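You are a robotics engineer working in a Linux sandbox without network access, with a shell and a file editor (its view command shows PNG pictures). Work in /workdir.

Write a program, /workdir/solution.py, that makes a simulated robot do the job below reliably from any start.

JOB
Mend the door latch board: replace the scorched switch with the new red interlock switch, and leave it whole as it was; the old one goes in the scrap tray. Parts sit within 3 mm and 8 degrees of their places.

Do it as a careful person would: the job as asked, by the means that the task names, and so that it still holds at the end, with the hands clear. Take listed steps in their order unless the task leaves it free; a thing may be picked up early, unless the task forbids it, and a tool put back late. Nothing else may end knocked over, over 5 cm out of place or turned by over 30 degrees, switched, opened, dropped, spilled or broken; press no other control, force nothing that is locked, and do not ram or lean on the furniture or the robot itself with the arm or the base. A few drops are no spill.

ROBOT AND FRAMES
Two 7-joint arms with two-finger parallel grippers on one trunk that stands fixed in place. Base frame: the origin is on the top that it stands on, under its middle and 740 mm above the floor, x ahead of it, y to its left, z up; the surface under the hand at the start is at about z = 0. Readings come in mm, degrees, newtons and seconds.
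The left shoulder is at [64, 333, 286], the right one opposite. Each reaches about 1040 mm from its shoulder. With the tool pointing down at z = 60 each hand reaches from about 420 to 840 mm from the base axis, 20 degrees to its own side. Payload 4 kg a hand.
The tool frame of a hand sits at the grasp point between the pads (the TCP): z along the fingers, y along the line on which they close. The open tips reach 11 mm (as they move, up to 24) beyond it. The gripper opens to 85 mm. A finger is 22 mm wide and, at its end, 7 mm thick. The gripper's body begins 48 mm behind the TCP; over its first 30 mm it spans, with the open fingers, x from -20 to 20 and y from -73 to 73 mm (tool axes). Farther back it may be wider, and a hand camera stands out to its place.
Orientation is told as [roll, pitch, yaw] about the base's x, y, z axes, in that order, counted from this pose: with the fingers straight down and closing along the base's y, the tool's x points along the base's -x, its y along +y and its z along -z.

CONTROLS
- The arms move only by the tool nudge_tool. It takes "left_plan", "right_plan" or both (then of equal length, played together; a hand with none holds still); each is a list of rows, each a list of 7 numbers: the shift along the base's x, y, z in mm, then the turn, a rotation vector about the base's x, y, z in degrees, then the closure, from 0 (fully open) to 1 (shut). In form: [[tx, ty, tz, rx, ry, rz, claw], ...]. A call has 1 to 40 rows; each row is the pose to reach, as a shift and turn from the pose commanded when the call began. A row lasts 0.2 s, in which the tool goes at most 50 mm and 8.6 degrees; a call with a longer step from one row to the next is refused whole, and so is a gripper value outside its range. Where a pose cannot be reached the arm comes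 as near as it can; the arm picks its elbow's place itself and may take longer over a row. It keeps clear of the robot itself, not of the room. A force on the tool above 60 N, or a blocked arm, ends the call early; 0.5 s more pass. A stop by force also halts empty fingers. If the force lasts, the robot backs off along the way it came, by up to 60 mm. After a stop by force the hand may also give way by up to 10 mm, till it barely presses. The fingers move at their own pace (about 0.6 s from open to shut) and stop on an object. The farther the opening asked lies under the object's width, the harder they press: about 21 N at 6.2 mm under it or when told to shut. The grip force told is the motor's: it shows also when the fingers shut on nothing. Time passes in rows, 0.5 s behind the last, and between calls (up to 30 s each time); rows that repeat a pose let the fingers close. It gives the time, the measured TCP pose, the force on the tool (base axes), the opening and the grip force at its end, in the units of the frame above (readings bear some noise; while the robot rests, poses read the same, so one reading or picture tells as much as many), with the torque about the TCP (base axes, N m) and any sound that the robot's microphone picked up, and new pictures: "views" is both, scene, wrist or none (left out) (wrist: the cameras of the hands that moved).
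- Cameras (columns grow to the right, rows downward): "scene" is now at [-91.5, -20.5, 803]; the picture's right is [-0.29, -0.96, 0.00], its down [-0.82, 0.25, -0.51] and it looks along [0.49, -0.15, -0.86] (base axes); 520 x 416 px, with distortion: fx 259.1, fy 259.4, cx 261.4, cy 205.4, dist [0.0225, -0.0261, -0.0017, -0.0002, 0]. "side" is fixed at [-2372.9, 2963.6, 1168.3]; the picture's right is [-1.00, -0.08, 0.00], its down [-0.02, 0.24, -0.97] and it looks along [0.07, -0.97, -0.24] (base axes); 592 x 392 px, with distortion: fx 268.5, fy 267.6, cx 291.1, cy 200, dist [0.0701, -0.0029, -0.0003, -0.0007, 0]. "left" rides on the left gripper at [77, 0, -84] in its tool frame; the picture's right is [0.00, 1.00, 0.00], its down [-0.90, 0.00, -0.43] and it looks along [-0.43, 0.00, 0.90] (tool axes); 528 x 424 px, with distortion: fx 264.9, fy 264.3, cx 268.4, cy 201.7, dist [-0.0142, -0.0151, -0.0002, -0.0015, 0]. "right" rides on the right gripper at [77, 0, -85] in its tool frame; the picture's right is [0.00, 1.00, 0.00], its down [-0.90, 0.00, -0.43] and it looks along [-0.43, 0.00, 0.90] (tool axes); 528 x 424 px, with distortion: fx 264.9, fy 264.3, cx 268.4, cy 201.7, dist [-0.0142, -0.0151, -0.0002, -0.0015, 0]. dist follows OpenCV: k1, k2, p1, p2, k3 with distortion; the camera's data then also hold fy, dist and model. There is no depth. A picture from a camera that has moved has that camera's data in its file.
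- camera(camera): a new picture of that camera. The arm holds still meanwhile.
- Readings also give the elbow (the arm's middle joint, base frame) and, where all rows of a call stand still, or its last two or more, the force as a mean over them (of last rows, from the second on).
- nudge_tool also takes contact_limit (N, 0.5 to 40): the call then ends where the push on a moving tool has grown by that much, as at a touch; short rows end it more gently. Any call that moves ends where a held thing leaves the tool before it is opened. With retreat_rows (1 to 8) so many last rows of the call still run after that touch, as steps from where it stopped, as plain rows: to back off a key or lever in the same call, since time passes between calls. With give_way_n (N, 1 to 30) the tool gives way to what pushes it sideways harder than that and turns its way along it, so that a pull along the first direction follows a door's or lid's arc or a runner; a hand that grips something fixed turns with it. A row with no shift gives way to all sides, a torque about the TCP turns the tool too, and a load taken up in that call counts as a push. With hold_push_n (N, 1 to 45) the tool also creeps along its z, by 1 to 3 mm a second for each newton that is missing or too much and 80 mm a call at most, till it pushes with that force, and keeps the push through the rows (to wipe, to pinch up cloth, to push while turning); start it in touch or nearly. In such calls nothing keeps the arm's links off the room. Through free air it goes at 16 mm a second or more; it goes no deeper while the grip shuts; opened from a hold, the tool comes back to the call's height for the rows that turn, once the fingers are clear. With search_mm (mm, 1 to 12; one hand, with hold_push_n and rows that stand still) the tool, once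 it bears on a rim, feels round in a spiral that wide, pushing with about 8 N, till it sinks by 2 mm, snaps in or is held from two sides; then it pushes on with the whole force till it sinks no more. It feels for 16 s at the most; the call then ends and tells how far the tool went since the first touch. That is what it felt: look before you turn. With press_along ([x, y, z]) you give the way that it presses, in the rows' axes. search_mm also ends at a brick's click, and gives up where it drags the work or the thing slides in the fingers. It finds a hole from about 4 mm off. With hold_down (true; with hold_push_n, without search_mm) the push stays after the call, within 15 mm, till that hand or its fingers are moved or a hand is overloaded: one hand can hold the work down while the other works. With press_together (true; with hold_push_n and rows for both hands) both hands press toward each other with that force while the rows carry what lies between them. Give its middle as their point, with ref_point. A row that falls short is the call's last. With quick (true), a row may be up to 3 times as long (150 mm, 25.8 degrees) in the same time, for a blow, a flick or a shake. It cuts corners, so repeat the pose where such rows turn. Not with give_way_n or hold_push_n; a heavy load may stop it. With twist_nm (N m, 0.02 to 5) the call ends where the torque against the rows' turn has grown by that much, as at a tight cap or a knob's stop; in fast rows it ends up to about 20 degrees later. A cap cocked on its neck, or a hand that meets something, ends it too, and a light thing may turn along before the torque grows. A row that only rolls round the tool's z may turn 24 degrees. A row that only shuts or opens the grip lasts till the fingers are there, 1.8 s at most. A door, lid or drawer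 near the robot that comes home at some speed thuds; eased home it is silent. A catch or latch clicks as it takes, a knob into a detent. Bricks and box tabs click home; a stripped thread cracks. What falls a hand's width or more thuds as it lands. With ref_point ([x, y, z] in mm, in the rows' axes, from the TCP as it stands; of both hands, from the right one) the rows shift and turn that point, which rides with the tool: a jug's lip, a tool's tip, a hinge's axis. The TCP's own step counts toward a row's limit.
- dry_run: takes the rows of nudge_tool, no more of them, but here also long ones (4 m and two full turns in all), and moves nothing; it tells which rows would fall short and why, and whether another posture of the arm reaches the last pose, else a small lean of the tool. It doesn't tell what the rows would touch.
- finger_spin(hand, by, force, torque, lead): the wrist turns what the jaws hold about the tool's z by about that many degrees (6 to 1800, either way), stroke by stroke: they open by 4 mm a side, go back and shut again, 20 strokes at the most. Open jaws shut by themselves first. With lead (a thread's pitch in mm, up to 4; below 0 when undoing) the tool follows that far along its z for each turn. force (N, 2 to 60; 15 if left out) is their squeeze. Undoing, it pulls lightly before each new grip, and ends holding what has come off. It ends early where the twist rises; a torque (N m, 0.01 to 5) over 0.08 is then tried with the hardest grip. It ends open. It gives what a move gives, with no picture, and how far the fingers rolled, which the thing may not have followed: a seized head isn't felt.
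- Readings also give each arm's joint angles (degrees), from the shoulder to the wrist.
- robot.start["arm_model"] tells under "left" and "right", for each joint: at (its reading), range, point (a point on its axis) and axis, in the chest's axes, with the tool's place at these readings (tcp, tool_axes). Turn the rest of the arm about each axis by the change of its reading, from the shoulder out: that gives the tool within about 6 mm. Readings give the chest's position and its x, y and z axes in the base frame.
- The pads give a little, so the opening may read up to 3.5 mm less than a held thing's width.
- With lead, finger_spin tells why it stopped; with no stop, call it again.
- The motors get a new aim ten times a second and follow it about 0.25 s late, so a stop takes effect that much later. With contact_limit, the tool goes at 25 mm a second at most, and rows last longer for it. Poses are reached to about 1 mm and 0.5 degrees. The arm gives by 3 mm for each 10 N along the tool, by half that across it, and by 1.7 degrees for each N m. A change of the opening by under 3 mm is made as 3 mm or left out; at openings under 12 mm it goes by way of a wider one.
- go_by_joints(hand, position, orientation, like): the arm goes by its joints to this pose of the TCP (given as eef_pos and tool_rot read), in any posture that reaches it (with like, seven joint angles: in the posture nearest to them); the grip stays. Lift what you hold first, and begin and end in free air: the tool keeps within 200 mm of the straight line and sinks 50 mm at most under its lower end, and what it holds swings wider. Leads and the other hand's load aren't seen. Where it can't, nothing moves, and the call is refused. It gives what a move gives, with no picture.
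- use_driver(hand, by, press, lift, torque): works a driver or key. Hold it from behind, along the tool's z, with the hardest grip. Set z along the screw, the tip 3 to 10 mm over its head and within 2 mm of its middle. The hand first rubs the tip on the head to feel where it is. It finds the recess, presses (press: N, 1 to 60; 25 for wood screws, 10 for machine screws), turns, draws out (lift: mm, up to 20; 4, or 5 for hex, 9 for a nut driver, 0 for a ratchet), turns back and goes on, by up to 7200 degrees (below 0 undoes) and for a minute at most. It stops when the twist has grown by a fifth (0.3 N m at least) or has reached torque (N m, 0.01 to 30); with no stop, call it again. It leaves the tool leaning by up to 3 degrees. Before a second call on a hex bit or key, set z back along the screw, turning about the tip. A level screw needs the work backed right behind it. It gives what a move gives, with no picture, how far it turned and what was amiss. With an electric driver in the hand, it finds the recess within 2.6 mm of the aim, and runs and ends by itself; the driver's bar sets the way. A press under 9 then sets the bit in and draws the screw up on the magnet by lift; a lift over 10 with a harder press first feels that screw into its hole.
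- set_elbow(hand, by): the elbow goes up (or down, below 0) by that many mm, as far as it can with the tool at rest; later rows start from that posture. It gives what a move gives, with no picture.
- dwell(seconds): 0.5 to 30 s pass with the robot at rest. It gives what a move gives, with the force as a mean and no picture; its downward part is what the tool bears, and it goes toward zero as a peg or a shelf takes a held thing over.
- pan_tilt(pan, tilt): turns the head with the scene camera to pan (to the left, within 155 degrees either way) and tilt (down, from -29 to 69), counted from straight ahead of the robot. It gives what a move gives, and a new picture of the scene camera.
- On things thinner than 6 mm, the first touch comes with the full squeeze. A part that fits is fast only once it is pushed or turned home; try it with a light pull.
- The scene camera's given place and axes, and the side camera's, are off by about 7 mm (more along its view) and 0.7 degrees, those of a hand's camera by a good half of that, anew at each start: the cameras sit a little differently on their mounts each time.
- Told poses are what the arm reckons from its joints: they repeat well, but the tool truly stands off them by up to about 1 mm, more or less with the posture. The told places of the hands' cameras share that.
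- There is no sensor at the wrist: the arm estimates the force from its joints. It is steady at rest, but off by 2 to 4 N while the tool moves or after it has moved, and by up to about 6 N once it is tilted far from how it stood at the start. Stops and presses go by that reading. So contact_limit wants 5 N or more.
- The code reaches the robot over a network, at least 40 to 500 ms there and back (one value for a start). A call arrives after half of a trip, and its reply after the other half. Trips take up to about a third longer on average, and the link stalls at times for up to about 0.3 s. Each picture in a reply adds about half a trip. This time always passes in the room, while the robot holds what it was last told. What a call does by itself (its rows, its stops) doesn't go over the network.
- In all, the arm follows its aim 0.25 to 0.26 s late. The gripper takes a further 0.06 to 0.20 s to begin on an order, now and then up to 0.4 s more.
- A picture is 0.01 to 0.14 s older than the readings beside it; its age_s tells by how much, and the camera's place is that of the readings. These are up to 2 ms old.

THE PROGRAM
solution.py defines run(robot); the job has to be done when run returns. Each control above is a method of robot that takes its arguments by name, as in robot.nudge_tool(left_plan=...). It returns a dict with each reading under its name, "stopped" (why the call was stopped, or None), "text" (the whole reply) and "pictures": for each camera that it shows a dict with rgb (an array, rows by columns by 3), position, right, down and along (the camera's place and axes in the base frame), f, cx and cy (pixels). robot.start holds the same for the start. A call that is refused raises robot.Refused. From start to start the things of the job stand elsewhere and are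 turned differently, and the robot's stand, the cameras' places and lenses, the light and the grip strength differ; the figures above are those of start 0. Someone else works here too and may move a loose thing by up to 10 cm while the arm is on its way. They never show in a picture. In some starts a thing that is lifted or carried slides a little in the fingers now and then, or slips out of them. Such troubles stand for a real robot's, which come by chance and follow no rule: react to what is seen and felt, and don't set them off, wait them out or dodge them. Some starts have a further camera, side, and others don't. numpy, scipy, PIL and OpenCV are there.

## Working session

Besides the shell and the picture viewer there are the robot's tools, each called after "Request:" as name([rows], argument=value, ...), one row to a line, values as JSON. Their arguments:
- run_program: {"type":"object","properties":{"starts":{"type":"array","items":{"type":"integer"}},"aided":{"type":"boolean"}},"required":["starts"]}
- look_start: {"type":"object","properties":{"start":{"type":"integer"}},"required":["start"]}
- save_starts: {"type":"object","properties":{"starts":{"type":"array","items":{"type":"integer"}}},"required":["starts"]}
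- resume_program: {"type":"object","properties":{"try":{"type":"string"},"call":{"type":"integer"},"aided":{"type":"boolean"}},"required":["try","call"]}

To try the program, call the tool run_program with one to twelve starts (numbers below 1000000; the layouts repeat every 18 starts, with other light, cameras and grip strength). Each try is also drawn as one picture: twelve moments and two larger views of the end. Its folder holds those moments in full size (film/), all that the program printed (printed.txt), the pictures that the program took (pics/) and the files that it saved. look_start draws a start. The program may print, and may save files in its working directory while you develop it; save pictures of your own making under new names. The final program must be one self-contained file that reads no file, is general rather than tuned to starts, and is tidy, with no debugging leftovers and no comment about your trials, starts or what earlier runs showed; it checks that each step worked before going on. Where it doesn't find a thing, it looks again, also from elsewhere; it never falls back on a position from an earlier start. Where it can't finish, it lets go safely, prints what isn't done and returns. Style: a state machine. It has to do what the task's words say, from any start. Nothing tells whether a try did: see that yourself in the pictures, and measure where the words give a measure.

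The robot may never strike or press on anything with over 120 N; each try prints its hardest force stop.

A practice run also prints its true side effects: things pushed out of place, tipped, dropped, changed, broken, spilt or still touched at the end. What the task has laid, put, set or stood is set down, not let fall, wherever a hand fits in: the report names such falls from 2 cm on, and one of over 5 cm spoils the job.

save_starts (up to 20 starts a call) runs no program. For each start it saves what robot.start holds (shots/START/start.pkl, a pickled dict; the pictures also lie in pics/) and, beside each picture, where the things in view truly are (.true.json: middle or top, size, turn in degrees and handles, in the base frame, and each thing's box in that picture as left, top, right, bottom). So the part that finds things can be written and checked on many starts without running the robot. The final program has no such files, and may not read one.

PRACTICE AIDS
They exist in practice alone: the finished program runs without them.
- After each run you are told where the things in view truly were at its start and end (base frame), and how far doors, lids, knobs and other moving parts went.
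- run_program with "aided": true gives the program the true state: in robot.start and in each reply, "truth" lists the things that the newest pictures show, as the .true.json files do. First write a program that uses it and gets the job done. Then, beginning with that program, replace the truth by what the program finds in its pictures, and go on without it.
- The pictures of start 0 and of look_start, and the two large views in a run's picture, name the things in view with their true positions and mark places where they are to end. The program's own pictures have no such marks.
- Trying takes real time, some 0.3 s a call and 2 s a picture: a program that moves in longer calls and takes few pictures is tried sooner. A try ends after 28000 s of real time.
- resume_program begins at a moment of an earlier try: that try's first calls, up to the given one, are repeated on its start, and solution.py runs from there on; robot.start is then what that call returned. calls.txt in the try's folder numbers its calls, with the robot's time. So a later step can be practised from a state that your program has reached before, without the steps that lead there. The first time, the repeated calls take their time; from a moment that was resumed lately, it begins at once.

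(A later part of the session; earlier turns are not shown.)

```bash
cd /workdir; sed -n 300,560p src/f_*.py; sed -n 420,500p runs/032_start3/log.txt | cut -c1-220
```

```text
        for view in views:
            view.camera = view.camera @ fit.mount
        self.room.note(board, fit.pose, views)
        arm.mount, arm.calibrated = fit.mount, True

    def past_load(self, view):
        return view.without([self.arm.load_pose(view.tool).apply(self.arm.load.shape.corners)])

    def measure_hold(self, view):
        """Measures how the part sits between the fingers."""
        arm, part = self.arm, self.arm.load
        long = part is self.room.bar
        fit = fit_outline([view], part.shape, arm.load_pose(view.tool),
                          (4, 1, 0, 0, 3 * long, 1 * long), axes=turn(view.tool.yaw * UP))
        if fit.support < 0.3:
            raise Trouble(f"the {part.name} sits badly in the fingers")
        tool = fit.pose.inverse() @ view.tool
        arm.hold = Hold(tool, tool, arm.hold.width)

    def check_seated(self, part, *views):
        for view in views:
            self.room.measure(self.room.board, view)
            spread = (2, 2, 0, 0, 0, 0 if part.shape is CAP else 2)
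            fit = fit_outline([view], part.shape, part.pose, spread, reaches=(4, 2, 2))
            if fit.support > MATCHED and part.distance_from(fit.pose) < 2.5:
                return
        part.lose()
        raise Trouble(f"the {part.name} is not seen in its place")

    def check_scrapped(self, views):
        room = self.room
        for view in views:
            score, pose = spot([view], SCORCHED, room.tray.pose.p, 60.0, TRAY_FLOOR, room.tray.is_under)
            if score > SCORCHED.least_score:
                room.old.pose = pose
                return
        room.old.lose()
        raise Trouble(f"the {room.old.name} is not seen in the tray")

    # planning

    def effort(self, arm, tool):
        """How hard it is to work at a tool pose and see from there, and how it went before."""
        if np.any(self.room.gap(tool.apply(HAND_BALLS[:, :3])) < HAND_BALLS[:, 3] + 2.0):
            return np.inf
        effort = arm.posture(tool)[0]
        high = tool.at_height(LEAN_HEIGHT)
        for pose in [levelled(tool).at_height(HOVER)] + [high, levelled(high)] * int(is_steep(tool)):
            if effort < np.inf:
                effort = max(effort, arm.posture(pose)[0])
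        if self.room.board.is_under(tool.p):
            effort += self.room.board.gap(tool.apply(HAND_BALLS[-1, :3]) * [1, 1, 0]) / 60.0
        for troubled_arm, pose in self.troubles:
            if troubled_arm is arm and flat_distance(pose.p, tool.p) < 30.0:
                effort += 2.0 if pose.apart(tool)[1] < 8.0 else 0.7
        return effort

    def best_target(self, arm, putting, targets, yaw):
        """The easiest of the targets for a hand that comes turned to `yaw`, with its cost."""
        return cheapest(targets, lambda target: abs(wrap(target.yaw + putting.yaw - yaw)) / 360.0,
                        lambda target: self.effort(arm, target @ putting))

    def best_grasp(self, part, targets, ways=Part.holds):
        """The easiest arm and hold for taking a part to one of the targets; None if none."""
        def taking_cost(grasp):
            arm, hold = grasp
            tool = part.pose @ hold.taking
            return abs(wrap(tool.yaw - arm.pose.yaw)) / 360.0 + self.effort(arm, tool)

        def putting_cost(grasp):
            arm, hold = grasp
            return self.best_target(arm, hold.putting, targets, (part.pose @ hold.taking).yaw)[0]

        holds = ways(part, lambda points: self.room.gap(points, but=part))
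        grasps = [(cost + 2.0 * (arm is not self.arm), (arm, hold))
                  for arm in self.arms for cost, hold in holds]
        return cheapest(grasps, taking_cost, putting_cost)[1]

    # handling

    def lay_aside(self, part):
        spots = self.room.free_spots(part, part.centre)
        self.take(part, spots)
        self.put_on_mat(spots)

    def take(self, part, targets, ways=Part.holds):
        """Takes a part up for one of the targets, or else moves it to where that is easier."""
        stuck = part.place is Place.LOOSE and part.fumbles > 2
        if not stuck and self.best_grasp(part, targets, ways):
            self.pick(part, targets, ways)
            return
        goal = min(targets, key=first)[1].p if targets else part.centre
        spots = [(cost + abs(wrap(spot.yaw - 100.0 * len(self.troubles))) / 90.0, spot)
                 for cost, spot in self.room.free_spots(part, goal)]
        if stuck or part.place is Place.LOOSE and not self.best_grasp(part, spots):
            self.push_clear(part)
        else:
            self.pick(part, spots)
            self.put_on_mat(spots)
        raise Trouble(f"the {part.name} had to be moved first")

    def hover_over(self, part, targets, ways=Part.holds):
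        """Brings a hand over a part, measures where that is now, and gives the hold for it."""
        for _ in range(5):
            grasp = self.best_grasp(part, targets, ways)
            if not grasp:
                raise Trouble(f"no hand can reach the {part.name}")
            arm, hold = grasp
            self.engage(arm)
            if not arm.calibrated:
                self.calibrate()
                continue
            planned = part.pose @ hold.taking
            arm.travel(planned.at_height(HOVER))
            arm.set_opening(hold.width + FINGER_PLAY)
            self.room.measure(self.room.board if part.place is Place.BOARD else part, arm.look())
            if planned.is_near(part.pose @ hold.taking, 15.0, 10.0):
                return hold
        raise Trouble(f"the {part.name} does not stay put")

    def push_clear(self, part):
        """Pushes a part that the fingers cannot get round a little way into the open."""
        part.fumbles = 0
        push = self.hover_over(part, [(0.0, part.pose)], Part.pushes)
        arm, start, end = self.arm, part.pose @ push.taking, part.pose @ push.putting
        arm.set_opening(0.0)
        arm.straight(start.at_height(arm.aim.p[2]))
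        part.lose()
        arm.straight(start, 3.0, contact_limit=TOUCH)
        arm.straight(end.at_height(arm.aim.p[2]), 2.0, contact_limit=TOUCH)
        arm.rise_to(HOVER, 10.0)

    def pick(self, part, targets, ways=Part.holds):
        part.fumbles += 1
        hold = self.hover_over(part, targets, ways)
        arm, seated = self.arm, part.place is Place.BOARD
        arm.straight((part.pose @ hold.taking).shifted(20.0 * UP))
        self.room.measure(self.room.board if seated else part, arm.look())
        tool = part.pose @ hold.taking
        if flat_distance(tool.p, arm.pose.p) > 5.0:
            raise Trouble(f"the hand is not over the {part.name}")
        arm.straight(tool, 3.0, contact_limit=TOUCH)
        if arm.pose.p[2] > tool.p[2] + 2.5:
            part.lose()
            raise Trouble(f"the fingers met something above the {part.name}")
        arm.set_opening(0.0)
        if abs(arm.opening - hold.width) > 2.5:
            part.lose()
            raise Trouble(f"the fingers did not get hold of the {part.name}")
        arm.load, arm.hold = part, hold.moved(tool.inverse() @ arm.pose)
        part.place, part.doubtful, part.fumbles = Place.HAND, not hold.keeps_level, 0
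        arm.straight(arm.aim.shifted((6.0 + part.pin_length * seated) * UP), 2.0, contact_limit=35.0)
        arm.rise_to(max(HOVER, LOAD_HEIGHT + tool.p[2] - part.corners[:, 2].min()), 10.0)

    def easiest(self, targets):
        """The target to which the load is brought most easily."""
        arm = self.arm
        target = self.best_target(arm, arm.hold.putting, targets, arm.pose.yaw)[1]
        if target is None:
            raise OutOfReach(f"the {arm.side} hand finds no place for the {arm.load.name}")
        return target

    def carry_over(self, target):
        """Carries the load over a target, and gives the view from there."""
        self.arm.travel(levelled(target @ self.arm.hold.putting).at_height(HOVER))
        return self.arm.look()

    def carry_to(self, thing, targets):
        """Carries the load over one of these poses in a thing's frame; gives it, and the view."""
        for _ in range(4):
            before, target = thing.pose, self.easiest(on(thing, targets))
            view = self.carry_over(target)
            self.room.measure(thing, self.past_load(view))
            if thing.pose.is_near(before, 15.0, 10.0):
                return before.inverse() @ target, view
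        raise Trouble(f"the {thing.name} does not stay put")

    def put_on_mat(self, spots, topple=False):
        part, target = self.arm.load, self.easiest(spots)
        self.room.use_up(target.p)
        view = self.past_load(self.carry_over(target))
        length, width = part.halves[0, :2] + 18.0
        area = flat_grid(np.arange(-length, length, 2.0), np.arange(-width, width, 2.0), 0.0)
        if view.share("green", target.apply(area)) < 0.93:
            raise Trouble(f"the place meant for the {part.name} is not free")
        self.set_down(target)
        self.let_go(Place.LOOSE)
        if topple:
            self.push_over()
        view = self.look_from_above()
        if not part.doubtful:
            self.room.measure(part, view)

    def set_down(self, target):
        """Lowers the load till it rests on the target's floor."""
        arm, part = self.arm, self.arm.load
        tool = target @ arm.hold.putting
        if is_steep(tool):
            arm.lean_to(tool)
        arm.straight(tool.at_height(min(tool.p[2] + 30.0, arm.aim.p[2])), 10.0)
        touch = arm.straight(tool.shifted(-7.0 * UP), 2.0, contact_limit=TOUCH)
        if not touch["stopped"] or arm.pose.p[2] > tool.p[2] + 12.0:
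            raise Trouble(f"the {part.name} found no footing")
        part.pose = arm.load_pose(tool).shifted((arm.pose.p - tool.p) * [1, 1, 0])

    def let_go(self, place):
        arm = self.arm
        arm.load.place, arm.load = place, None
        arm.set_opening(arm.opening + FINGER_PLAY + 2.0)

    def push_over(self):
        """Tips the bar, which stands on edge between the open fingers, onto its face."""
        arm = self.arm
        droop = PAD_HALF_WIDTH * abs(arm.aim.R[2, 0])
        tips = arm.aim.apply([0.0, 0.0, TIP_REACH])[2] - droop
        arm.straight(arm.aim.shifted((12.0 - tips) * UP))
        arm.straight(arm.aim @ Pose([0.0, arm.opening / 2.0 + 8.0, 0.0]), 2.0, contact_limit=TOUCH)

    def fit(self, part):
        """Puts a part on its pins or posts, if it can the way round that it was."""
        board = self.room.board
        seats = [(2.5 * bool(yaw), part.seat.turned(yaw)) for yaw in part.turns]
        self.take(part, on(board, seats))
        arm = self.arm
        seat, view = self.carry_to(board, seats)
        self.measure_hold(view)
        ready = (board.pose @ seat).shifted((part.pin_length + 4.0) * UP)
        arm.straight(ready @ arm.hold.putting, 3.0, contact_limit=TOUCH)
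        view = arm.look()
        self.measure_hold(view)
        self.room.measure(board, self.past_load(view))

        tool = board.pose @ seat @ arm.hold.putting
        arm.heard_snap = False
        arm.straight(tool.at_height(arm.aim.p[2]))
        arm.straight(tool.shifted(-6.0 * UP), 1.0, contact_limit=TOUCH)
        if arm.pose.p[2] > tool.p[2] + 3.5:
            arm.feel_in()
        if arm.pose.p[2] > tool.p[2] + 3.5:
            raise Trouble(f"the {part.name} did not go on")
        if part in self.room.caps:
            part.fast = arm.push_down(8.0) or arm.heard_snap
        part.pose = board.pose @ part.seat
        self.let_go(Place.BOARD)
        self.check_seated(part, self.look_from_above())


def on(thing, targets):
    """Targets that are given in a thing's frame, in the base frame."""
    return [(cost, thing.pose @ pose) for cost, pose in targets]


def run(robot):
    Job(robot).run()
  #314 nudge l n=13 d=[ 28.  -57.2  -0.1]  -> [205.  -36.2  81.9] [ 0.3  0.1 71.1] F=[ 0.8 -0.2  0.5] o=85.2 el=643  
  look v084 left [205.  -36.2  81.9] y71.1 t0.1
  #316 nudge l n=12 d=[56.9 27.7  0. ]  -> [261.2  -8.9  82.4] [  0.2  -0.1 161. ] F=[-1.5 -0.8  0.5] o=85.2 el=619  
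  #317 go_by l n=1 d=[0 0 0]  -> [261.5  -9.4  81.7] [  0.1  -0.1 160.8] F=[0.  0.3 0.8] o=85.2 el=648  
  look v085 left [261.5  -9.4  81.7] y160.8 t-0.1
  #319 nudge l n=13 d=[-28.1  57.5   0.3]  -> [233.3  48.8  82.1] [  -0.1   -0.1 -108.7] F=[-0.6  0.   0.4] o=85.2 el=662  
  look v086 left [233.3  48.8  82.1] y-108.7 t-0.1
    EXAM v086 red interlock switch c=[221.3   7.3   5.2] up=[-0.  0.  1.] LOOSE sup=0.78 truth c=[225.0, 6.0, 5.0] tilt=0 err=3.9
== fit_switch t=604.8 cpu=53
  #321 nudge l n=20 d=[ -3.5 -24.   10.6]  -> [230.4  24.   92.8] [ -0.3   0.1 103.3] F=[-0.3  0.   0. ] o=85.2 el=663  
  #322 nudge l n=14 d=[ -3.7 -16.9   7.3]  -> [226.2   7.6  99.7] [ 0.1  0.  -0.2] F=[-1.  -0.9  0.8] o=85.2 el=637  
  #323 go_by l n=1 d=[0 0 0]  -> [226.1   7.2 100. ] [ 0.   0.1 -0.5] F=[-0.9  1.2 -0.2] o=85.2 el=666  
  #324 nudge l n=4 d=[0. 0. 0.]  -> [226.4   6.9 100. ] [ 0.   0.1 -0.6] F=[-0.8  1.3 -0.1] o=25.6 el=666  
  look v087 left [226.4   6.9 100. ] y-0.6 t0.1
    fit SWITCH [222.21   7.24   0.  ] y-91.0 t0.0 d=[ 0.91 -0.08  0.  ] dy=-0.66 sup=0.83
  #326 nudge l n=2 d=[  1.    0.  -53.8]  -> [227.    7.1  45.8] [ 0.1  0.1 -0.6] F=[-1.8  0.2  1.1] o=25.6 el=639  
  look v088 left [227.    7.1  45.8] y-0.6 t0.1
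    fit SWITCH [222.18   7.22   0.  ] y-90.0 t0.0 d=[-0.03 -0.02  0.  ] dy=0.96 sup=0.78
  #328 nudge l n=7 d=[  0.    0.1 -19.9] {'contact_limit': 7.0} -> [226.9   7.3  26.5] [ 0.1  0.1 -0.1] F=[-1.   1.6  1.3] o=25.6 el=627  
  #329 nudge l n=4 d=[0. 0. 0.]  -> [226.9   7.3  26.4] [ 0.1  0.1 -0.1] F=[-0.9  1.7  1.2] o=16.0 el=627  
  #330 nudge l n=4 d=[0. 0. 6.] {'contact_limit': 35.0} -> [227.5   7.4  32.6] [ 0.1  0.1 -0.1] F=[-1.5  1.3  1. ] o=16.0 el=631  
  #331 nudge l n=7 d=[ 0.   0.  67.7]  -> [227.6   7.6  99.8] [ 0.1  0.1 -0.1] F=[-0.4  0.   0.3] o=16.0 el=665  
  #332 nudge l n=7 d=[  77.6 -134.7    0.1]  -> [ 304.7 -127.8  100.3] [ 0.1 -0.2 48.7] F=[-1.   0.2 -0.2] o=16.0 el=603  
  look v089 left [ 304.7 -127.8  100.3] y48.7 t-0.2
    fit BOARD [ 298.96 -134.15    0.  ] y-41.0 t-0.0 d=[0.15 0.23 0.  ] dy=-0.06 sup=0.95
    fit SWITCH [ 301.77 -130.95   73.88] y-41.2 t-0.0 d=[0.03 0.35 0.  ] dy=0.00 sup=1.00
  #334 nudge l n=15 d=[  0.2   0.  -43.7] {'contact_limit': 7.0} -> [ 304.8 -127.4   56.1] [ 0.  -0.1 49.2] F=[-1.  1.  0.] o=16.0 el=584  
  look v090 left [ 304.8 -127.4   56.1] y49.2 t-0.1
    fit SWITCH [ 302.01 -131.17   29.68] y-40.7 t-0.1 d=[ 0.11 -0.53  0.  ] dy=0.00 sup=1.00
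    fit BOARD [ 298.68 -134.4     0.  ] y-41.0 t-0.0 d=[-0.28 -0.25  0.  ] dy=0.03 sup=0.94
  #336 nudge l n=1 d=[-0.4  0.3  0. ]  -> [ 305.  -127.5   56.4] [ 0.  -0.1 49.2] F=[-1.   1.1 -0.2] o=16.0 el=584  
  #337 nudge l n=18 d=[ -0.1   0.1 -17. ] {'contact_limit': 7.0} -> [ 304.9 -127.2   45.2] [ 0.   0.  49.1] F=[-0.9  1.7  0.6] o=16.0 el=579 stopped in row 17 (left hand): the force on the tool changed by as much as was 
  #338 nudge l n=4 d=[0. 0. 0.]  -> [ 304.9 -127.2   45.2] [ 0.   0.  49.1] F=[-1.   1.4  0.1] o=28.4 el=579  
  #339 nudge l n=6 d=[ 0.   0.  54.8]  -> [ 304.4 -126.9  100.4] [-0.1  0.  49.1] F=[-0.2  1.1 -0.9] o=28.4 el=605  
  look v091 left [ 304.4 -126.9  100.4] y49.1 t0.0
    fit BOARD [ 298.55 -134.23    0.  ] y-41.0 t-0.0 d=[-0.14  0.18  0.  ] dy=-0.03 sup=0.96
    fit SWITCH [ 302.   -130.52   19.  ] y-41.0 t-0.0 d=[0.5  0.31 0.  ] dy=0.06 sup=0.86
== fit_bar t=644.1 cpu=53
  #341 nudge l n=6 d=[-162.8   36.8   -0.1]  -> [141.9 -90.  100.4] [ 0.   0.4 90.1] F=[-0.6  1.1  0.4] o=28.4 el=641  
  #342 nudge l n=4 d=[0. 0. 0.]  -> [141.7 -90.1  99.2] [ 0.1 -0.2 90. ] F=[-0.9  0.7  0.8] o=25.2 el=639  
  look v092 left [141.7 -90.1  99.2] y90.0 t-0.2
    fit BAR [141.87 -89.97   0.  ] y-90.1 t0.0 d=[-0.06  0.36  0.  ] dy=-0.03 sup=0.95
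  #344 nudge l n=2 d=[  0.    0.2 -53.6]  -> [142.  -89.7  45.9] [ 0.1 -0.1 89.9] F=[0.3 0.4 1.4] o=25.2 el=613  
  look v093 left [142.  -89.7  45.9] y89.9 t-0.1
    fit BAR [141.9  -89.83   0.  ] y-90.0 t0.0 d=[0.03 0.14 0.  ] dy=0.04 sup=0.92
  #346 nudge l n=7 d=[ -0.    0.1 -19.9] {'contact_limit': 7.0} -> [142.2 -89.8  26. ] [ 0.1  0.  90. ] F=[-0.1  0.5  2.1] o=25.2 el=602  
  #347 nudge l n=4 d=[0. 0. 0.]  -> [142.1 -89.7  26.2] [ 0.1  0.  90. ] F=[-0.4  0.1  1.9] o=16.0 el=603  
  #348 nudge l n=4 d=[0. 0. 6.] {'contact_limit': 35.0} -> [141.7 -89.4  32.5] [ 0.1  0.  90. ] F=[-0.4 -0.3  0.9] o=16.0 el=606  
  #349 nudge l n=7 d=[ 0.   0.  67.8]  -> [141.3 -89.4 100. ] [ 0.1  0.  89.9] F=[-1.   0.6 -0.2] o=16.0 el=639  
  #350 nudge l n=7 d=[159.8 -40.9   0. ]  -> [ 301.5 -131.1  100. ] [  0.    0.4 139. ] F=[-0.5  0.9  0.1] o=16.0 el=586  
  look v094 left [ 301.5 -131.1  100. ] y139.0 t0.4
    fit BOARD [ 298.48 -134.15    0.  ] y-41.0 t-0.0 d=[-0.07  0.07  0.  ] dy=0.00 sup=1.00
    fit BAR [ 302.46 -130.99   73.8 ] y-41.0 t0.2 d=[0.83 0.42 0.  ] dy=0.06 sup=0.92
  #352 nudge l n=8 d=[ -1.1  -0.  -21.8] {'contact_limit': 7.0} -> [ 300.9 -130.9   78. ] [  0.    0.3 139. ] F=[0.1 1.4 0.2] o=16.0 el=577  
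  look v095 left [ 300.9 -130.9   78. ] y139.0 t0.3
    fit BAR [ 301.76 -130.58   51.8 ] y-41.0 t0.1 d=[-0.07  0.18  0.  ] dy=-0.04 sup=0.90
    fit BOARD [ 298.68 -134.17    0.  ] y-41.0 t-0.0 d=[ 0.2  -0.02  0.  ] dy=-0.01 sup=1.00
  #354 nudge l n=1 d=[ 0.3 -0.3  0. ]  -> [ 300.9 -131.    78.4] [  0.1   0.3 139. ] F=[0.2 1.3 0.2] o=16.0 el=577  
  #355 nudge l n=29 d=[ -0.   -0.  -28.8] {'contact_limit': 7.0} -> [ 300.7 -131.1   55.4] [  0.    0.2 138.9] F=[-1.5  0.2  0.6] o=16.0 el=566 stopped in row 27 (left hand): the force on the tool changed by as much as w
  #356 nudge l n=4 d=[0. 0. 0.]  -> [ 300.7 -131.2   55.4] [  0.    0.2 138.9] F=[-1.4 -0.2 -0.2] o=28.4 el=566  
  #357 nudge l n=5 d=[ 0.   0.  44.6]  -> [ 301.1 -131.3  100.2] [  0.1   0.2 138.9] F=[-1.   0.2  0.1] o=28.4 el=587  
  look v096 left [ 301.1 -131.3  100.2] y138.9 t0.2
    fit BOARD [ 298.74 -134.07    0.  ] y-41.0 t-0.0 d=[0.06 0.1  0.  ] dy=0.01 sup=0.96
    fit BAR [ 301.47 -130.94   29.3 ] y-41.1 t-0.0 d=[-0.22 -0.26  0.  ] dy=-0.05 sup=0.73
== fit_cap t=672.3 cpu=53
!! no hand can reach the retainer cap
== recover t=672.3 cpu=55
  #359 nudge l n=4 d=[0. 0. 0.]  -> [ 301.2 -131.1   99.8] [  0.    0.2 138.9] F=[-1.   0.2  0.1] o=32.4 el=587  
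== fit_cap t=675.5 cpu=55
!! no hand can reach the retainer cap
== recover t=675.5 cpu=56
  #360 nudge l n=4 d=[0. 0. 0.]  -> [ 301.2 -131.1   99.8] [  0.    0.2 138.9] F=[-1.   0.2  0.1] o=36.4 el=587  
== fit_cap t=678.4 cpu=56
!! no hand can reach the retainer cap
== recover t=678.4 cpu=57
  #361 nudge l n=4 d=[0. 0. 0.]  -> [ 301.1 -131.2   99.7] [  0.    0.2 138.9] F=[-0.9  0.1  0.1] o=40.4 el=587  
== fit_cap t=681.3 cpu=57
!! no hand can reach the retainer cap
== recover t=681.3 cpu=58
  #362 nudge l n=4 d=[0. 0. 0.]  -> [ 301.1 -131.2   99.7] [  0.    0.2 138.9] F=[-1.   0.2  0.1] o=44.4 el=587  
== fit_cap t=684.2 cpu=58
```

```bash
cd /workdir; ls runs/032_start3 runs/032_start3/film; sed -n 225,400p runs/032_start3/log.txt | grep -v "look v\|n=4 d=\[0. 0. 0.\]" | cut -c1-170
```

```text
runs/032_start3:
calls.txt
ex015.pkl
ex024.pkl
ex032.pkl
ex039.pkl
ex046.pkl
ex066.pkl
ex072.pkl
ex078.pkl
ex086.pkl
film
film.png
log.txt
pics
printed.txt
solution.py
v001.pkl
v002.pkl
v003.pkl
v004.pkl
v005.pkl
v006.pkl
v007.pkl
v008.pkl
v009.pkl
v010.pkl
v011.pkl
v012.pkl
v013.pkl
v014.pkl
v015.pkl
v016.pkl
v017.pkl
v018.pkl
v019.pkl
v020.pkl
v021.pkl
v022.pkl
v023.pkl
v024.pkl
v025.pkl
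v026.pkl
v027.pkl
v028.pkl
v029.pkl
v030.pkl
v031.pkl
v032.pkl
v033.pkl
v034.pkl
v035.pkl
v036.pkl
v037.pkl
v038.pkl
v039.pkl
v040.pkl
v041.pkl
v042.pkl
v043.pkl
v044.pkl
v045.pkl
v046.pkl
v047.pkl
v048.pkl
v049.pkl
v050.pkl
v051.pkl
v052.pkl
v053.pkl
v054.pkl
v055.pkl
v056.pkl
v057.pkl
v058.pkl
v059.pkl
v060.pkl
v061.pkl
v062.pkl
v063.pkl
v064.pkl
v065.pkl
v066.pkl
v067.pkl
v068.pkl
v069.pkl
v070.pkl
v071.pkl
v072.pkl
v073.pkl
v074.pkl
v075.pkl
v076.pkl
v077.pkl
v078.pkl
v079.pkl
v080.pkl
v081.pkl
v082.pkl
v083.pkl
v084.pkl
v085.pkl
v086.pkl
v087.pkl
v088.pkl
v089.pkl
v090.pkl
v091.pkl
v092.pkl
v093.pkl
v094.pkl
v095.pkl
v096.pkl

runs/032_start3/film:
00_0s.png
01_23s.png
02_65s.png
03_91s.png
04_115s.png
05_148s.png
06_231s.png
07_289s.png
08_360s.png
09_446s.png
10_616s.png
11_712s.png
  #166 nudge l n=8 d=[39.7 21.1  0. ]  -> [ 216.5 -204.7   82. ] [  0.2   0.  147.9] F=[-0.1 -0.2  1. ] o=85.2 el=545  
  #167 go_by l n=1 d=[0 0 0]  -> [ 216.8 -204.9   82.3] [ -0.3   0.1 148.2] F=[-0.1  0.1  0.5] o=85.2 el=577  
  #169 nudge l n=12 d=[-14.7  62.1  -0.3]  -> [ 202.  -142.6   82.1] [   0.2   -0.3 -122.1] F=[-1.2 -0.7  0.6] o=85.2 el=604  
    EXAM v046 retainer cap c=[ 205.3 -214.2    7.5] up=[ 0. -0.  1.] LOOSE sup=0.86 truth c=[205.0, -214.0, 8.0] tilt=0 err=0.6
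== remove_bar t=325.9 cpu=37
  #171 nudge l n=14 d=[99.8 11.9 18. ]  -> [ 301.5 -131.    99.7] [  0.2   0.1 138.7] F=[0.3 0.1 0.5] o=85.2 el=605  
    fit BOARD [ 298.76 -133.89    0.  ] y-41.0 t-0.0 d=[-0.13  0.4   0.  ] dy=0.00 sup=0.96
  #174 nudge l n=1 d=[  0.    0.5 -24.4]  -> [ 301.1 -130.    75.2] [  0.2   0.  138.8] F=[0.2 1.6 1.7] o=26.0 el=595  
    fit BOARD [ 298.8  -133.92    0.  ] y-41.0 t-0.0 d=[ 0.03 -0.02  0.  ] dy=-0.02 sup=0.96
  #176 nudge l n=7 d=[  0.2  -0.2 -19.9] {'contact_limit': 7.0} -> [ 301.8 -130.3   54.8] [  0.2   0.  138.8] F=[0.2 2.6 1.1] o=25.6 el=585  
  #178 nudge l n=13 d=[ 0.   0.  24.7] {'contact_limit': 35.0} -> [ 301.8 -130.8   80. ] [  0.2   0.1 139.3] F=[-0.2  0.4 -0.6] o=16.0 el=597  
  #179 nudge l n=2 d=[ 0.   0.  19.9]  -> [ 301.5 -130.   100.1] [  0.2   0.1 139.3] F=[-1.3  0.4  0. ] o=16.0 el=605  
  #180 nudge l n=7 d=[-160.    39.4   -0. ]  -> [141.3 -91.7 100.6] [-0.2 -0.2 90. ] F=[0.8 0.9 1.4] o=16.0 el=639  
  #182 nudge l n=5 d=[  0.1   0.2 -44.3]  -> [142.  -90.8  55.5] [-0.1  0.1 90.2] F=[-0.5  0.   1.5] o=16.0 el=619  
  #183 nudge l n=19 d=[ -0.1  -0.1 -36.9] {'contact_limit': 7.0} -> [141.7 -90.8  25.6] [ 0.4  0.1 90.2] F=[0.2 0.  1.6] o=16.0 el=603 stopped in row 18 (left hand): the 
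  #185 nudge l n=8 d=[ 0.   0.  74.4]  -> [141.7 -90.4 100.2] [ 0.4  0.1 90.3] F=[-0.2  1.2 -0.3] o=28.4 el=640  
    fit BAR [141.93 -90.33   0.  ] y-90.0 t0.0 d=[0.07 0.39 0.  ] dy=-0.03 sup=0.94
== scrap_old t=355.4 cpu=38
  #187 nudge l n=6 d=[166.6 -32.2  -0.1]  -> [ 308.6 -123.   100.4] [ 0.1 12.2 49. ] F=[-0.3 -0.3  0.6] o=28.4 el=585  
  #188 go_by l n=1 d=[0 0 0]  -> [ 308.6 -122.8  100.1] [ 0.  12.1 48.9] F=[-0.5  0.1  1.3] o=28.4 el=613  
    fit BOARD [ 298.72 -134.33    0.  ] y-41.0 t-0.0 d=[-0.07 -0.41  0.  ] dy=0.04 sup=0.96
  #191 nudge l n=1 d=[ -0.3  -0.5 -33.2]  -> [ 308.1 -122.8   66.5] [ 0.  12.2 48.9] F=[-0.1 -1.3  1.9] o=25.2 el=598  
    fit BOARD [ 298.82 -134.38    0.  ] y-41.0 t-0.0 d=[ 0.09 -0.06  0.  ] dy=0.00 sup=0.95
  #193 nudge l n=7 d=[  0.1  -0.2 -19.9] {'contact_limit': 7.0} -> [ 307.9 -123.7   46.7] [ 0.  12.1 48.9] F=[ 1.1 -0.5  1.6] o=25.2 el=587  
  #195 nudge l n=7 d=[ 0.  0. 13.] {'contact_limit': 35.0} -> [ 307.9 -123.4   60.1] [ 0.  12.1 49.4] F=[ 0.2 -0.4 -0.2] o=16.0 el=595  
  #196 nudge l n=5 d=[ 0.   0.  40.2]  -> [ 308.5 -123.4   99.8] [ 0.2 11.8 48.9] F=[-0.1  0.6 -0.5] o=16.0 el=612  
  #197 nudge l n=8 d=[ 131.4 -189.1    0.1]  -> [ 439.7 -313.   100.3] [  0.   11.9 105.6] F=[0.  0.2 0.2] o=16.0 el=466  
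    fit TRAY [ 440.28 -316.29    0.  ] y134.9 t-0.0 d=[-2.15  5.43  0.  ] dy=-0.13 sup=0.94
  #199 nudge l n=4 d=[ -2.1   5.6 -38.5]  -> [ 437.  -307.2   61.7] [  0.   12.  105.4] F=[-0.1 -0.2  3.2] o=16.0 el=461  
  #200 nudge l n=19 d=[  0.2   0.  -37. ] {'contact_limit': 7.0} -> [ 438.3 -308.8   31.6] [ -0.1  12.3 105.4] F=[-2.1  1.9  9. ] o=16.0 el=446  
!! the scorched switch found no footing
== recover t=379.3 cpu=38
  #201 nudge l n=8 d=[ 0.   0.  75.4]  -> [ 437.4 -307.2  100.1] [  0.   11.9 105.4] F=[-1.2  0.7  0.5] o=16.0 el=475  
  #202 nudge l n=3 d=[-105.1  -51.9   -0. ]  -> [ 332.5 -358.9  100.4] [ -0.1  12.1 120.1] F=[ 0.4 -0.2  0.7] o=16.0 el=473  
  #204 nudge l n=5 d=[ -0.   -0.  -42.5]  -> [ 332.1 -359.2   57.4] [ -0.1  12.1 120.5] F=[-1.5  1.3  0.4] o=16.0 el=456  
  #205 nudge l n=19 d=[  0.1   0.1 -36.9] {'contact_limit': 7.0} -> [ 333.1 -358.9   27.6] [ -0.1  12.1 120.5] F=[-1.6  0.2  0.3] o=16.0 el=442 stopped in row 19 (left ha
  #207 nudge l n=8 d=[ 0.   0.  72.4]  -> [ 332.8 -358.4  100.4] [ -0.1  12.2 120.6] F=[-1.  -0.3 -0.1] o=28.4 el=475  
    fit SCORCHED [ 338.69 -366.54    0.  ] y30.8 t0.0 d=[0.61 0.56 0.  ] dy=0.77 sup=0.60
== scrap_old t=393.4 cpu=39
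  #209 nudge l n=1 d=[ 0.5  0.9 -0.1]  -> [ 333.7 -358.2   99.7] [ -0.1  12.1 120.5] F=[-1.1 -0.3 -0.2] o=28.4 el=474  
    fit SCORCHED [ 338.53 -366.88    0.  ] y30.0 t0.0 d=[-0.17 -0.34  0.  ] dy=-0.80 sup=0.64
  #212 nudge l n=2 d=[ -0.1  -0.1 -51.8]  -> [ 333.1 -357.6   47.8] [  0.   12.1 120. ] F=[-0.1  0.2  2. ] o=25.2 el=454  
    fit SCORCHED [ 338.1  -367.14    0.  ] y29.4 t0.0 d=[-0.43 -0.26  0.  ] dy=-0.61 sup=0.59
  #214 nudge l n=7 d=[ -0.2  -0.4 -20. ] {'contact_limit': 7.0} -> [ 333.1 -358.6   27.6] [  0.2  11.9 119.1] F=[-1.2  0.4  1.7] o=25.2 el=444  
  #216 nudge l n=4 d=[0. 0. 6.] {'contact_limit': 35.0} -> [ 332.9 -358.5   34.4] [  0.2  11.9 119.1] F=[0.  0.6 1.2] o=16.0 el=447  
  #217 nudge l n=7 d=[ 0.   0.  66.1]  -> [ 332.8 -358.1  100.5] [  0.2  11.8 119.2] F=[-0.7 -0.8  0.6] o=16.0 el=473  
  #218 nudge l n=3 d=[100.2  49.   -0.2]  -> [ 432.8 -309.5   99.1] [  0.2  11.8 134.4] F=[-0.7 -1.1  0.1] o=16.0 el=470  
    fit TRAY [ 441.19 -316.19    0.  ] y134.8 t-0.0 d=[0.9 0.1 0. ] dy=-0.06 sup=0.95
  #220 nudge l n=4 d=[  1.    0.2 -38. ]  -> [ 433.7 -309.2   62.3] [  0.1  12.1 134.5] F=[-0.2  0.8  0.7] o=16.0 el=456  
  #221 nudge l n=19 d=[  0.1   0.  -37.2] {'contact_limit': 7.0} -> [ 434.7 -310.3   31.7] [  0.   12.2 134.5] F=[-0.1 -0.9  2.4] o=16.0 el=441 stopped in row 19 (left ha
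  #223 nudge l n=7 d=[ 0.   0.  68.2]  -> [ 434.3 -308.8   99.8] [  0.4  11.9 134.6] F=[-0.3 -0.7 -0.2] o=28.4 el=471  
    spot ['SCORCHED'] 0.80 [ 441.19 -317.69    4.  ] y50.0 t-0.0
== fit_switch t=416.2 cpu=39
  #225 nudge l n=7 d=[-244.4    6.1    0.1]  -> [ 189.8 -302.4   99.1] [ -0.2   0.2 120.1] F=[ 0.7 -0.3  0.9] o=28.4 el=511  
    fit SWITCH [ 191.59 -298.79    0.  ] y-149.2 t-0.0 d=[4.16 0.43 0.  ] dy=0.80 sup=0.72
  #228 nudge l n=2 d=[  4.4   0.  -53.6]  -> [ 193.8 -302.8   45.3] [ -0.1  -0.1 120.9] F=[-1.   0.7  0.5] o=25.2 el=487  
    fit SWITCH [ 191.59 -298.56    0.  ] y-148.1 t-0.0 d=[-0.    0.23  0.  ] dy=1.08 sup=0.67
  #230 nudge l n=7 d=[  0.2   0.2 -19.7] {'contact_limit': 7.0} -> [ 194.5 -303.    26. ] [  0.3  -0.3 121.9] F=[-1.6  0.3  1.1] o=25.2 el=477  
  #232 nudge l n=4 d=[0. 0. 6.] {'contact_limit': 35.0} -> [ 194.4 -302.7   32.2] [  0.3  -0.3 121.9] F=[-0.6  0.6  0.9] o=16.0 el=481  
  #233 nudge l n=7 d=[ 0.   0.  67.9]  -> [ 194.7 -302.6  100.3] [  0.4  -0.3 121.9] F=[-0.4  1.5 -0.3] o=16.0 el=509  
  #234 nudge l n=15 d=[110.6 175.8  -0.1]  -> [ 275.2 -191.   100.4] [   0.1   -0.5 -168.4] F=[0.1 0.8 0.1] o=0.0 el=555 stopped in row 10 (left hand): the held thing lef
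!! the red interlock switch slipped out of the fingers
== recover t=431.5 cpu=39
== search t=433.2 cpu=39
  #236 nudge l n=8 d=[ -5.2  -1.2 129.7]  -> [ 269.7 -191.9  230.6] [   0.2    0.  -112.8] F=[-1.5  0.4  0. ] o=20.0 el=578  
  #237 go_by l n=1 d=[0 0 0]  -> [ 270.5 -191.7  229.6] [  -0.3    0.1 -113.1] F=[ 0.3 -0.1 -1.3] o=20.0 el=617  
    spot ['SWITCH'] 1.00 [ 292.51 -214.65    0.  ] y90.0 t-0.0
== examine t=438.7 cpu=39
  #240 nudge l n=4 d=[  38.8   19.  -147.7]  -> [ 309.  -172.9   81.9] [   0.     0.1 -111.9] F=[0.2 1.  0.5] o=85.2 el=575  
  #242 nudge l n=12 d=[ 25.1 -58.5   0. ]  -> [ 333.8 -231.2   82.1] [  0.1  -0.1 158.1] F=[ 0.   0.7 -0.3] o=85.2 el=521  
  #244 nudge l n=12 d=[-58.4 -25.   -0. ]  -> [ 275.6 -256.5   82.4] [ 0.1 -0.1 68. ] F=[ 0.5  0.6 -0.8] o=85.2 el=496  
  #246 nudge l n=12 d=[-24.9  58.6  -0.1]  -> [ 251.  -198.6   82.3] [ -0.1   0.1 -21.8] F=[ 0.4 -0.6  1.8] o=85.2 el=498  
  #247 go_by l n=1 d=[0 0 0]  -> [ 251.3 -198.4   82.1] [  0.2  -0.1 -22. ] F=[-0.2 -0.6 -0.6] o=85.2 el=574  
    EXAM v066 red interlock switch c=[ 293.  -213.5    5.2] up=[-0. -0.  1.] LOOSE sup=0.69 truth c=[296.0, -216.0, 5.0] tilt=0 err=3.9
== fit_switch t=456.2 cpu=42
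  #249 nudge l n=20 d=[ 61.9 -34.7  15.6]  -> [ 311.9 -232.8   97. ] [ -0.2   0.3 127.8] F=[ 0.7 -1.3  1. ] o=85.2 el=524  
  #250 nudge l n=3 d=[10.2 -4.8  2.5]  -> [ 323.1 -237.3   99.3] [ -0.2  -0.2 150. ] F=[-0.1  0.4  0.9] o=85.2 el=510  
    fit SWITCH [ 291.8  -212.65    0.  ] y-93.4 t0.0 d=[-1.24  0.87  0.  ] dy=-0.67 sup=0.75
  #254 nudge l n=1 d=[-1.6  0.3  0. ]  -> [ 320.7 -237.8   99.9] [  0.2   0.1 149.4] F=[0.1 0.3 0.8] o=0.0 el=514  
  #255 nudge l n=24 d=[  0.3   0.2 -71.2] {'contact_limit': 7.0} -> [ 321.9 -236.6   28.7] [  0.2   0.1 149.4] F=[-0.9 -1.9  0.6] o=0.0 el=479  
  #256 nudge l n=17 d=[-28.4  16.8   0. ] {'contact_limit': 7.0} -> [ 293.3 -220.1   29. ] [  0.3   0.1 149.4] F=[ 0.9 -0.9  0.5] o=0.0 el=499  
  #257 nudge l n=8 d=[ 0.   0.  71.4]  -> [ 293.4 -220.   100.3] [ -0.1   0.  149.4] F=[ 0.3 -0.6 -0.1] o=0.0 el=532  
!! the red interlock switch had to be moved first
== recover t=482.5 cpu=43
== search t=484.2 cpu=43
  #259 nudge l n=14 d=[ -1.5   7.6 129.9]  -> [ 291.  -212.7  230.4] [   0.2    0.2 -111.9] F=[ 0.2 -0.7 -0.3] o=20.0 el=544  
  #260 go_by l n=1 d=[0 0 0]  -> [ 291.5 -212.7  230.1] [  -0.2    0.  -111.7] F=[ 0.3 -1.  -0.6] o=20.0 el=598  
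    spot ['SWITCH'] 1.00 [ 273.8  -200.65    0.  ] y70.0 t-0.0
== examine t=491.2 cpu=43
  #263 nudge l n=4 d=[  -0.1   53.5 -148. ]  -> [ 291.7 -158.9   81.6] [   0.    0. -113.] F=[-1.1  0.5  0.6] o=84.8 el=586  
  #265 nudge l n=13 d=[ 23.7 -59.1   0.1]  -> [ 315.3 -218.1   81.8] [  0.3   0.1 156.6] F=[-0.3 -1.7 -0.1] o=84.8 el=536  
  #267 nudge l n=12 d=[-59.1 -23.8   0.1]  -> [ 255.9 -242.2   82.1] [-0.1 -0.1 66.9] F=[ 1.2 -0.7  1.3] o=84.8 el=508  
  #268 go_by l n=1 d=[0 0 0]  -> [ 256.3 -242.    82.3] [ 0.3 -0.1 66.8] F=[ 0.7 -0.4  0.9] o=84.8 el=545  
  #270 nudge l n=12 d=[-23.9  59.   -0.3]  -> [ 232.2 -183.4   82.1] [ -0.2   0.1 -23.2] F=[-0.7  0.1 -1.7] o=84.8 el=575  
    EXAM v072 red interlock switch c=[ 273.3 -200.7    5.2] up=[-0. -0.  1.] LOOSE sup=0.73 truth c=[276.0, -204.0, 5.0] tilt=0 err=4.2
== fit_switch t=508.3 cpu=45
  #272 nudge l n=20 d=[14.   7.2 16.3]  -> [ 246.6 -176.2   98.5] [ -0.3  11.1 121. ] F=[ 0.7 -0.4  1.1] o=84.8 el=617  
  #273 nudge l n=2 d=[1.3 0.8 1.6]  -> [ 247.6 -175.3   99.5] [  0.   12.2 135.1] F=[1.  0.  0.4] o=84.8 el=613  
    fit SWITCH [ 273.5  -200.61    0.  ] y-106.4 t0.0 d=[0.18 0.1  0.  ] dy=-0.12 sup=0.94
  #277 nudge l n=1 d=[0.5 0.4 0. ]  -> [ 248.2 -174.3   99.6] [ -0.3  11.9 134.9] F=[ 1.1 -0.5  0.5] o=0.0 el=613  
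  #278 nudge l n=24 d=[ -0.1  -0.2 -71.7] {'contact_limit': 7.0} -> [ 248.5 -174.6   27.4] [ -0.3  11.9 134.9] F=[0.9 0.5 0.7] o=0.0 el=577  
  #279 nudge l n=17 d=[ 23.3 -23.4   0. ] {'contact_limit': 7.0} -> [ 271.1 -198.    28. ] [ -0.4  11.8 134.9] F=[-0.3 -0.1  1.3] o=0.0 el=564  
  #280 nudge l n=8 d=[ 0.  0. 72.]  -> [ 270.9 -198.4  100.1] [ -0.3  11.9 134.9] F=[-0.4  0.2  0.7] o=0.0 el=599  
!! the red interlock switch had to be moved first
== recover t=534.5 cpu=47
== search t=536.3 cpu=47
  #282 nudge l n=16 d=[  2.4  -2.3 130. ]  -> [ 273.8 -200.4  229.7] [  -0.1   -0.2 -113. ] F=[-0.4  0.7  0.5] o=20.0 el=577  
  #283 go_by l n=1 d=[0 0 0]  -> [ 273.9 -200.1  229.9] [  -0.1    0.  -113. ] F=[-0.9  1.  -0.1] o=20.0 el=612  
    spot ['SWITCH'] 1.00 [ 293.   -221.61    0.  ] y70.0 t-0.0
== examine t=543.4 cpu=47
  #286 nudge l n=4 d=[  36.2   20.2 -148. ]  -> [ 310.3 -180.9   82.4] [   0.     0.1 -112.1] F=[-1.1  0.   1.8] o=85.2 el=570  
  #288 nudge l n=13 d=[ 24.6 -58.3  -0.1]  -> [ 334.  -238.5   81.1] [ -0.2   0.  157.6] F=[-0.9 -0.4 -0.1] o=85.2 el=515  
  #290 nudge l n=12 d=[-58.4 -24.8   0.3]  -> [ 276.1 -263.4   82.5] [ 0.   0.  68.1] F=[-0.8  1.   0.9] o=85.2 el=494  
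  #292 nudge l n=13 d=[-24.8  58.7  -0.2]  -> [ 251.6 -205.3   82.9] [  0.   -0.1 -22.2] F=[ 0.3 -0.4  0.4] o=85.2 el=498  
  #293 go_by l n=1 d=[0 0 0]  -> [ 250.7 -204.7   81.9] [  0.   -0.2 -22.1] F=[0.6 0.7 0.5] o=85.2 el=571  
    EXAM v078 red interlock switch c=[ 292.8 -220.7    6.8] up=[-0.22 -0.    0.98] LOOSE sup=0.74 truth c=[295.0, -224.0, 5.0] tilt=0 err=4.4
== set_right t=560.9 cpu=49
  #295 nudge l n=2 d=[ 36.5 -13.6  18.1]  -> [ 288.  -218.7  100.7] [ -0.3 -11.8 -23.3] F=[1.3 0.8 1.8] o=85.2 el=587  
```

```bash
cd /workdir; cat dev/debug.py | head -150; cat dev/base.py; cat dev/ex.py; cat dev/scn_drag.py
```

```text
# ======================= development instrumentation (not part of the final file)
import pickle as _pk, time as _tm, re as _re
np.set_printoptions(precision=2, suppress=True, linewidth=220)
_LOG = open("log.txt", "w")
_N = [0]
def _log(*a):
    print(*a, file=_LOG, flush=True)
def _ps(p):
    return None if p is None else f"{p.p.round(2)} y{wrap(p.yaw):.1f} t{p.tilt:.1f}"
def _wrap(cls, name, before=None, after=None):
    f = getattr(cls, name)
    def g(s, *a, **k):
        if before: before(s, *a, **k)
        r = f(s, *a, **k)
        if after: after(s, r, *a, **k)
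        return r
    setattr(cls, name, g)
def _look(self):
    reply = self.robot.camera(camera=self.side); picture = reply["pictures"][self.side]
    _N[0] += 1
    _TRUTH[0] = reply.get("truth")
    J = _JOB[0]
    _pk.dump(dict(pic=picture, tool=(self.pose.p, self.pose.R), opening=self.opening, mount=(self.mount.p, self.mount.R),
                  hold=(self.load.name, self.hold.taking.inverse().p, self.hold.taking.inverse().R) if self.load else None, truth=reply.get("truth"),
                  things={t.name + str(i): (t.pose.p, t.pose.R) for i, t in enumerate([J.room.leaflet, J.room.board, J.room.tray, *J.room.parts]) if t.pose}), open(f"v{_N[0]:03d}.pkl", "wb"))
    _log(f"  look v{_N[0]:03d} {self.side} {_ps(self.pose)}")
    return View(picture, self.pose, self.opening, self.mount)
Arm.look = _look
_JOB = [None]
_wrap(Job, "run", before=lambda s: _JOB.__setitem__(0, s))
for _n in "prepare search examine set_right press_cap remove_cap remove_bar scrap_old fit_switch fit_bar fit_cap inspect recover give_up withdraw".split():
    _wrap(Job, _n, before=lambda s, _n=_n: _log(f"== {_n} t={s.arm.reading['time']} cpu={_tm.process_time():.0f}"))
_QUIET = [False]; _TRUTH = [None]
def _ex_after(s, r, part, views):
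    _QUIET[0] = False
    t = [x for x in _TRUTH[0] or [] if x["name"] == part.name]
    t = min(t, key=lambda x: np.linalg.norm(part.centre - x["centre"])) if t else None
    _log(f"    EXAM v{_N[0]:03d} {part.name} c={part.centre.round(1)} up={part.pose.R[2]} {part.place.name} sup={_BEST[0]:.2f} " + (f"truth c={t['centre']} tilt={t['tilt']} err={np.linalg.norm(part.centre - t['centre']):.1f}" if t else ""))
def _ex_before(s, part, views):
    _QUIET[0] = True; _BEST[0] = 0
    _pk.dump(dict(name=part.name, index=s.parts.index(part), n=_N[0], count=len(views), places=[p.place.name for p in s.parts], truth=_TRUTH[0]), open(f"ex{_N[0]:03d}.pkl", "wb"))
_BEST = [0]
_wrap(Room, "examine", _ex_before, _ex_after)
_fo = fit_outline
def fit_outline(views, shape, pose, spread, *a, **k):
    f = _fo(views, shape, pose, spread, *a, **k)
    _BEST[0] = max(_BEST[0], f.support)
    name = [n for n in "BOARD TRAY SWITCH SCORCHED BAR CAP".split() if globals()[n] is shape]
    if _QUIET[0]: return f
    _log(f"    fit {name[0]} {_ps(f.pose)} d={(f.pose.p - pose.p).round(2)} dy={wrap(f.pose.yaw - pose.yaw):.2f} sup={f.support:.2f}" + (f" mount {f.mount.p} {turn_vector(f.mount.R)}" if len(views) > 1 else ""))
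    return f
_sp = spot
def spot(views, shape, *a, **k):
    r = _sp(views, shape, *a, **k)
    if not _QUIET[0]: _log(f"    spot {[n for n in 'LEAFLET BOARD TRAY SWITCH SCORCHED BAR CAP'.split() if globals()[n] is shape]} {r[0]:.2f} {_ps(r[1])}")
    return r
_ti = Trouble.__init__
Trouble.__init__ = lambda s, m: (_log("!! " + m + (f" (best {_BEST[0]:.2f} v{_N[0]:03d})" if _QUIET[0] else "")), _QUIET.__setitem__(0, False), _ti(s, m))[2]
class _Robot:
    def __init__(s, r): s.r, s.start, s.Refused, s.n = r, r.start, r.Refused, 0
    def __getattr__(s, name):
        def call(**k):
            s.n += 1
            try: r = getattr(s.r, name)(**k)
            except s.Refused as e:
                _log(f"  #{s.n} {name} REFUSED {e}"); raise
            if name != "camera":
                side = k.get("hand") or ("left" if "left_plan" in k else "right")
                o = {a: b for a, b in k.items() if a in ("contact_limit", "search_mm", "hold_push_n")}
                heard = _re.findall(r"heard[^\n]*", r["text"])
                rows = k.get(side + "_plan", [[0] * 7])
                _log(f"  #{s.n} {name[:5]} {side[0]} n={len(rows)} d={np.round(rows[-1][:3], 1)} {o or ''} -> {np.array(r[side + '_eef_pos'])} {np.array(r[side + '_tool_rot'])} F={np.array(r[side + '_contact_force'])} o={r[side + '_opening']} el={r[side + '_elbow'][2]:.0f} {r['stopped'] or ''} {heard or ''}")
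            return r
        return call
_run = run
def run(robot):
    _run(_Robot(robot))

import sys; sys.path.insert(0,'dev')
from truth import *
import pickle,time,glob
for f in sorted(glob.glob('src/[a-z]_*.py')): exec(compile(open(f).read(),f,'exec'))
np.set_printoptions(precision=2,suppress=True,linewidth=200)
def mk(d,mount=None):
    v=View(d['pic'],Pose(*d['tool']),d['opening'],mount or Pose()); v.raw=d['pic']['rgb']; return v
def old(f,mount=None):
    d=pickle.load(open(f,'rb')); r=d.get('r') or d.get('rd') or d
    return d,r
def draw(v,items,scale=1,crop=None):
    im=v.raw.copy(); im[v.clear==0]=im[v.clear==0]//2+np.array([0,0,70],np.uint8)
    x0,y0,x1,y1=crop or (0,0,528,424)
    im=cv2.resize(im[y0:y1,x0:x1],None,fx=scale,fy=scale,interpolation=cv2.INTER_CUBIC)
    for shape,pose in items:
        p=(v.project(pose.apply(shape.corners))-[x0,y0]+.5)*scale-.5
        h=cv2.convexHull(np.clip(p*16,-1e5,1e5).astype(np.int32)); cv2.polylines(im,[h],True,(0,255,255),1,cv2.LINE_AA,4)
    return im
def save(ims,cols,name='a'):
    H=max(i.shape[0] for i in ims);W=max(i.shape[1] for i in ims)
    ims=[cv2.copyMakeBorder(i,0,H-i.shape[0],0,W-i.shape[1],0) for i in ims]
    while len(ims)%cols: ims.append(np.zeros_like(ims[0]))
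    cv2.imwrite(f'view/{name}.png',np.vstack([np.hstack(ims[i:i+cols]) for i in range(0,len(ims),cols)])[:,:,::-1])
def ov(f,mount=None,side='right'):
    d=pickle.load(open(f,'rb')); r=d['rep']
    tool=Pose(r[side+'_eef_pos'],Rotation.from_euler('xyz',r[side+'_tool_rot'],degrees=True).as_matrix()@FINGERS_DOWN)
    v=View(d['pic'],tool,r[side+'_opening'],mount or Pose()); v.raw=d['pic']['rgb']; v.opening=r[side+'_opening']; v.name=f.split('/')[-1][:-4]; return v
# crops round the examined part: ex.py RUN N [N...]  (RUN/N also)
import sys
exec(open('dev/base.py').read())
def load_ex(run,n):
    e=pickle.load(open(f'runs/{run}/ex{n:03d}.pkl','rb'))
    ds=[pickle.load(open(f'runs/{run}/v{k:03d}.pkl','rb')) for k in range(n-e['count']+1,n+1)]
    vs=[mk(d,Pose(*d['mount'])) for d in ds]
    room=Room(); th=[room.leaflet,room.board,room.tray,*room.parts]
    for i,t in enumerate(th):
        k=t.name+str(i)
        if k in ds[-1]['things']: t.pose=Pose(*ds[-1]['things'][k]); t.lost=False
    for p,pl in zip(room.parts,e['places']): p.place=Place[pl]
    part=room.parts[e['index']]
    return room,part,vs,e
if __name__=='__main__':
    run=sys.argv[1]; ims=[]
    for a in sys.argv[2:]:
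        r,n=a.split('/') if '/' in a else (run,a)
        room,part,vs,e=load_ex(r,int(n))
        try: room.examine(part,vs)
        except Trouble as t: print(t)
        print(a,part.name,part.centre,part.pose.R[2],[ (x['centre'],x['tilt']) for x in e['truth'] or [] if x['name']==part.name])
        h=100 if part is room.bar else 36
        for v in (vs*4)[:4]:
            c=v.project(part.centre).astype(int); c=np.clip(c,h,[528-h,424-h])
            ims.append(draw(v,[],288/(2*h),(c[0]-h,c[1]-h,c[0]+h,c[1]+h)))
    save(ims,4)

# ---- practice scenario: drops over the board, and each fallen part is first dragged
_rows = Arm.run_rows
_DROPS = [3]; _RNG = [None]; _DRAG = set()
_rise = Job.pick
def _pick(J, part, *a, **k):
    _rise(J, part, *a, **k)
    arm = J.arm
    if _RNG[0] is None: _RNG[0] = np.random.default_rng(int(abs(arm.pose.p[0]) * 1000 + abs(arm.pose.p[1]) * 77))
    rng = _RNG[0]
    if _DROPS[0] and rng.random() < (0.25 if part is J.room.bar else 0.5):
        for _ in range(30):
            p = J.room.board.pose.apply([rng.uniform(-100, 100), rng.uniform(-60, 65), 0])
            pose = Pose.of_tool([p[0], p[1], 85.0], arm.pose.yaw + rng.uniform(-40, 40))
            if arm.posture(pose)[0] < 3: break
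        else: return
        _DROPS[0] -= 1
        arm.travel(pose.at_height(100)); arm.straight(pose)
        arm.load = None
        _log("   DROP", part.name, _ps(arm.pose))
        arm.set_opening(arm.opening + 8)
        arm.load = part
        arm.set_opening(0)
Job.pick = _pick
_take = Job.take
def _tk(J, part, *a, **k):
    if part in _DRAG and part.place is Place.LOOSE:
        _DRAG.discard(part); _log("   DRAG", part.name, part.centre)
        J.push_clear(part); _log("   DRAGGED", _ps(J.arm.pose))
        raise Trouble("dragged")
    _take(J, part, *a, **k)
Job.take = _tk
```

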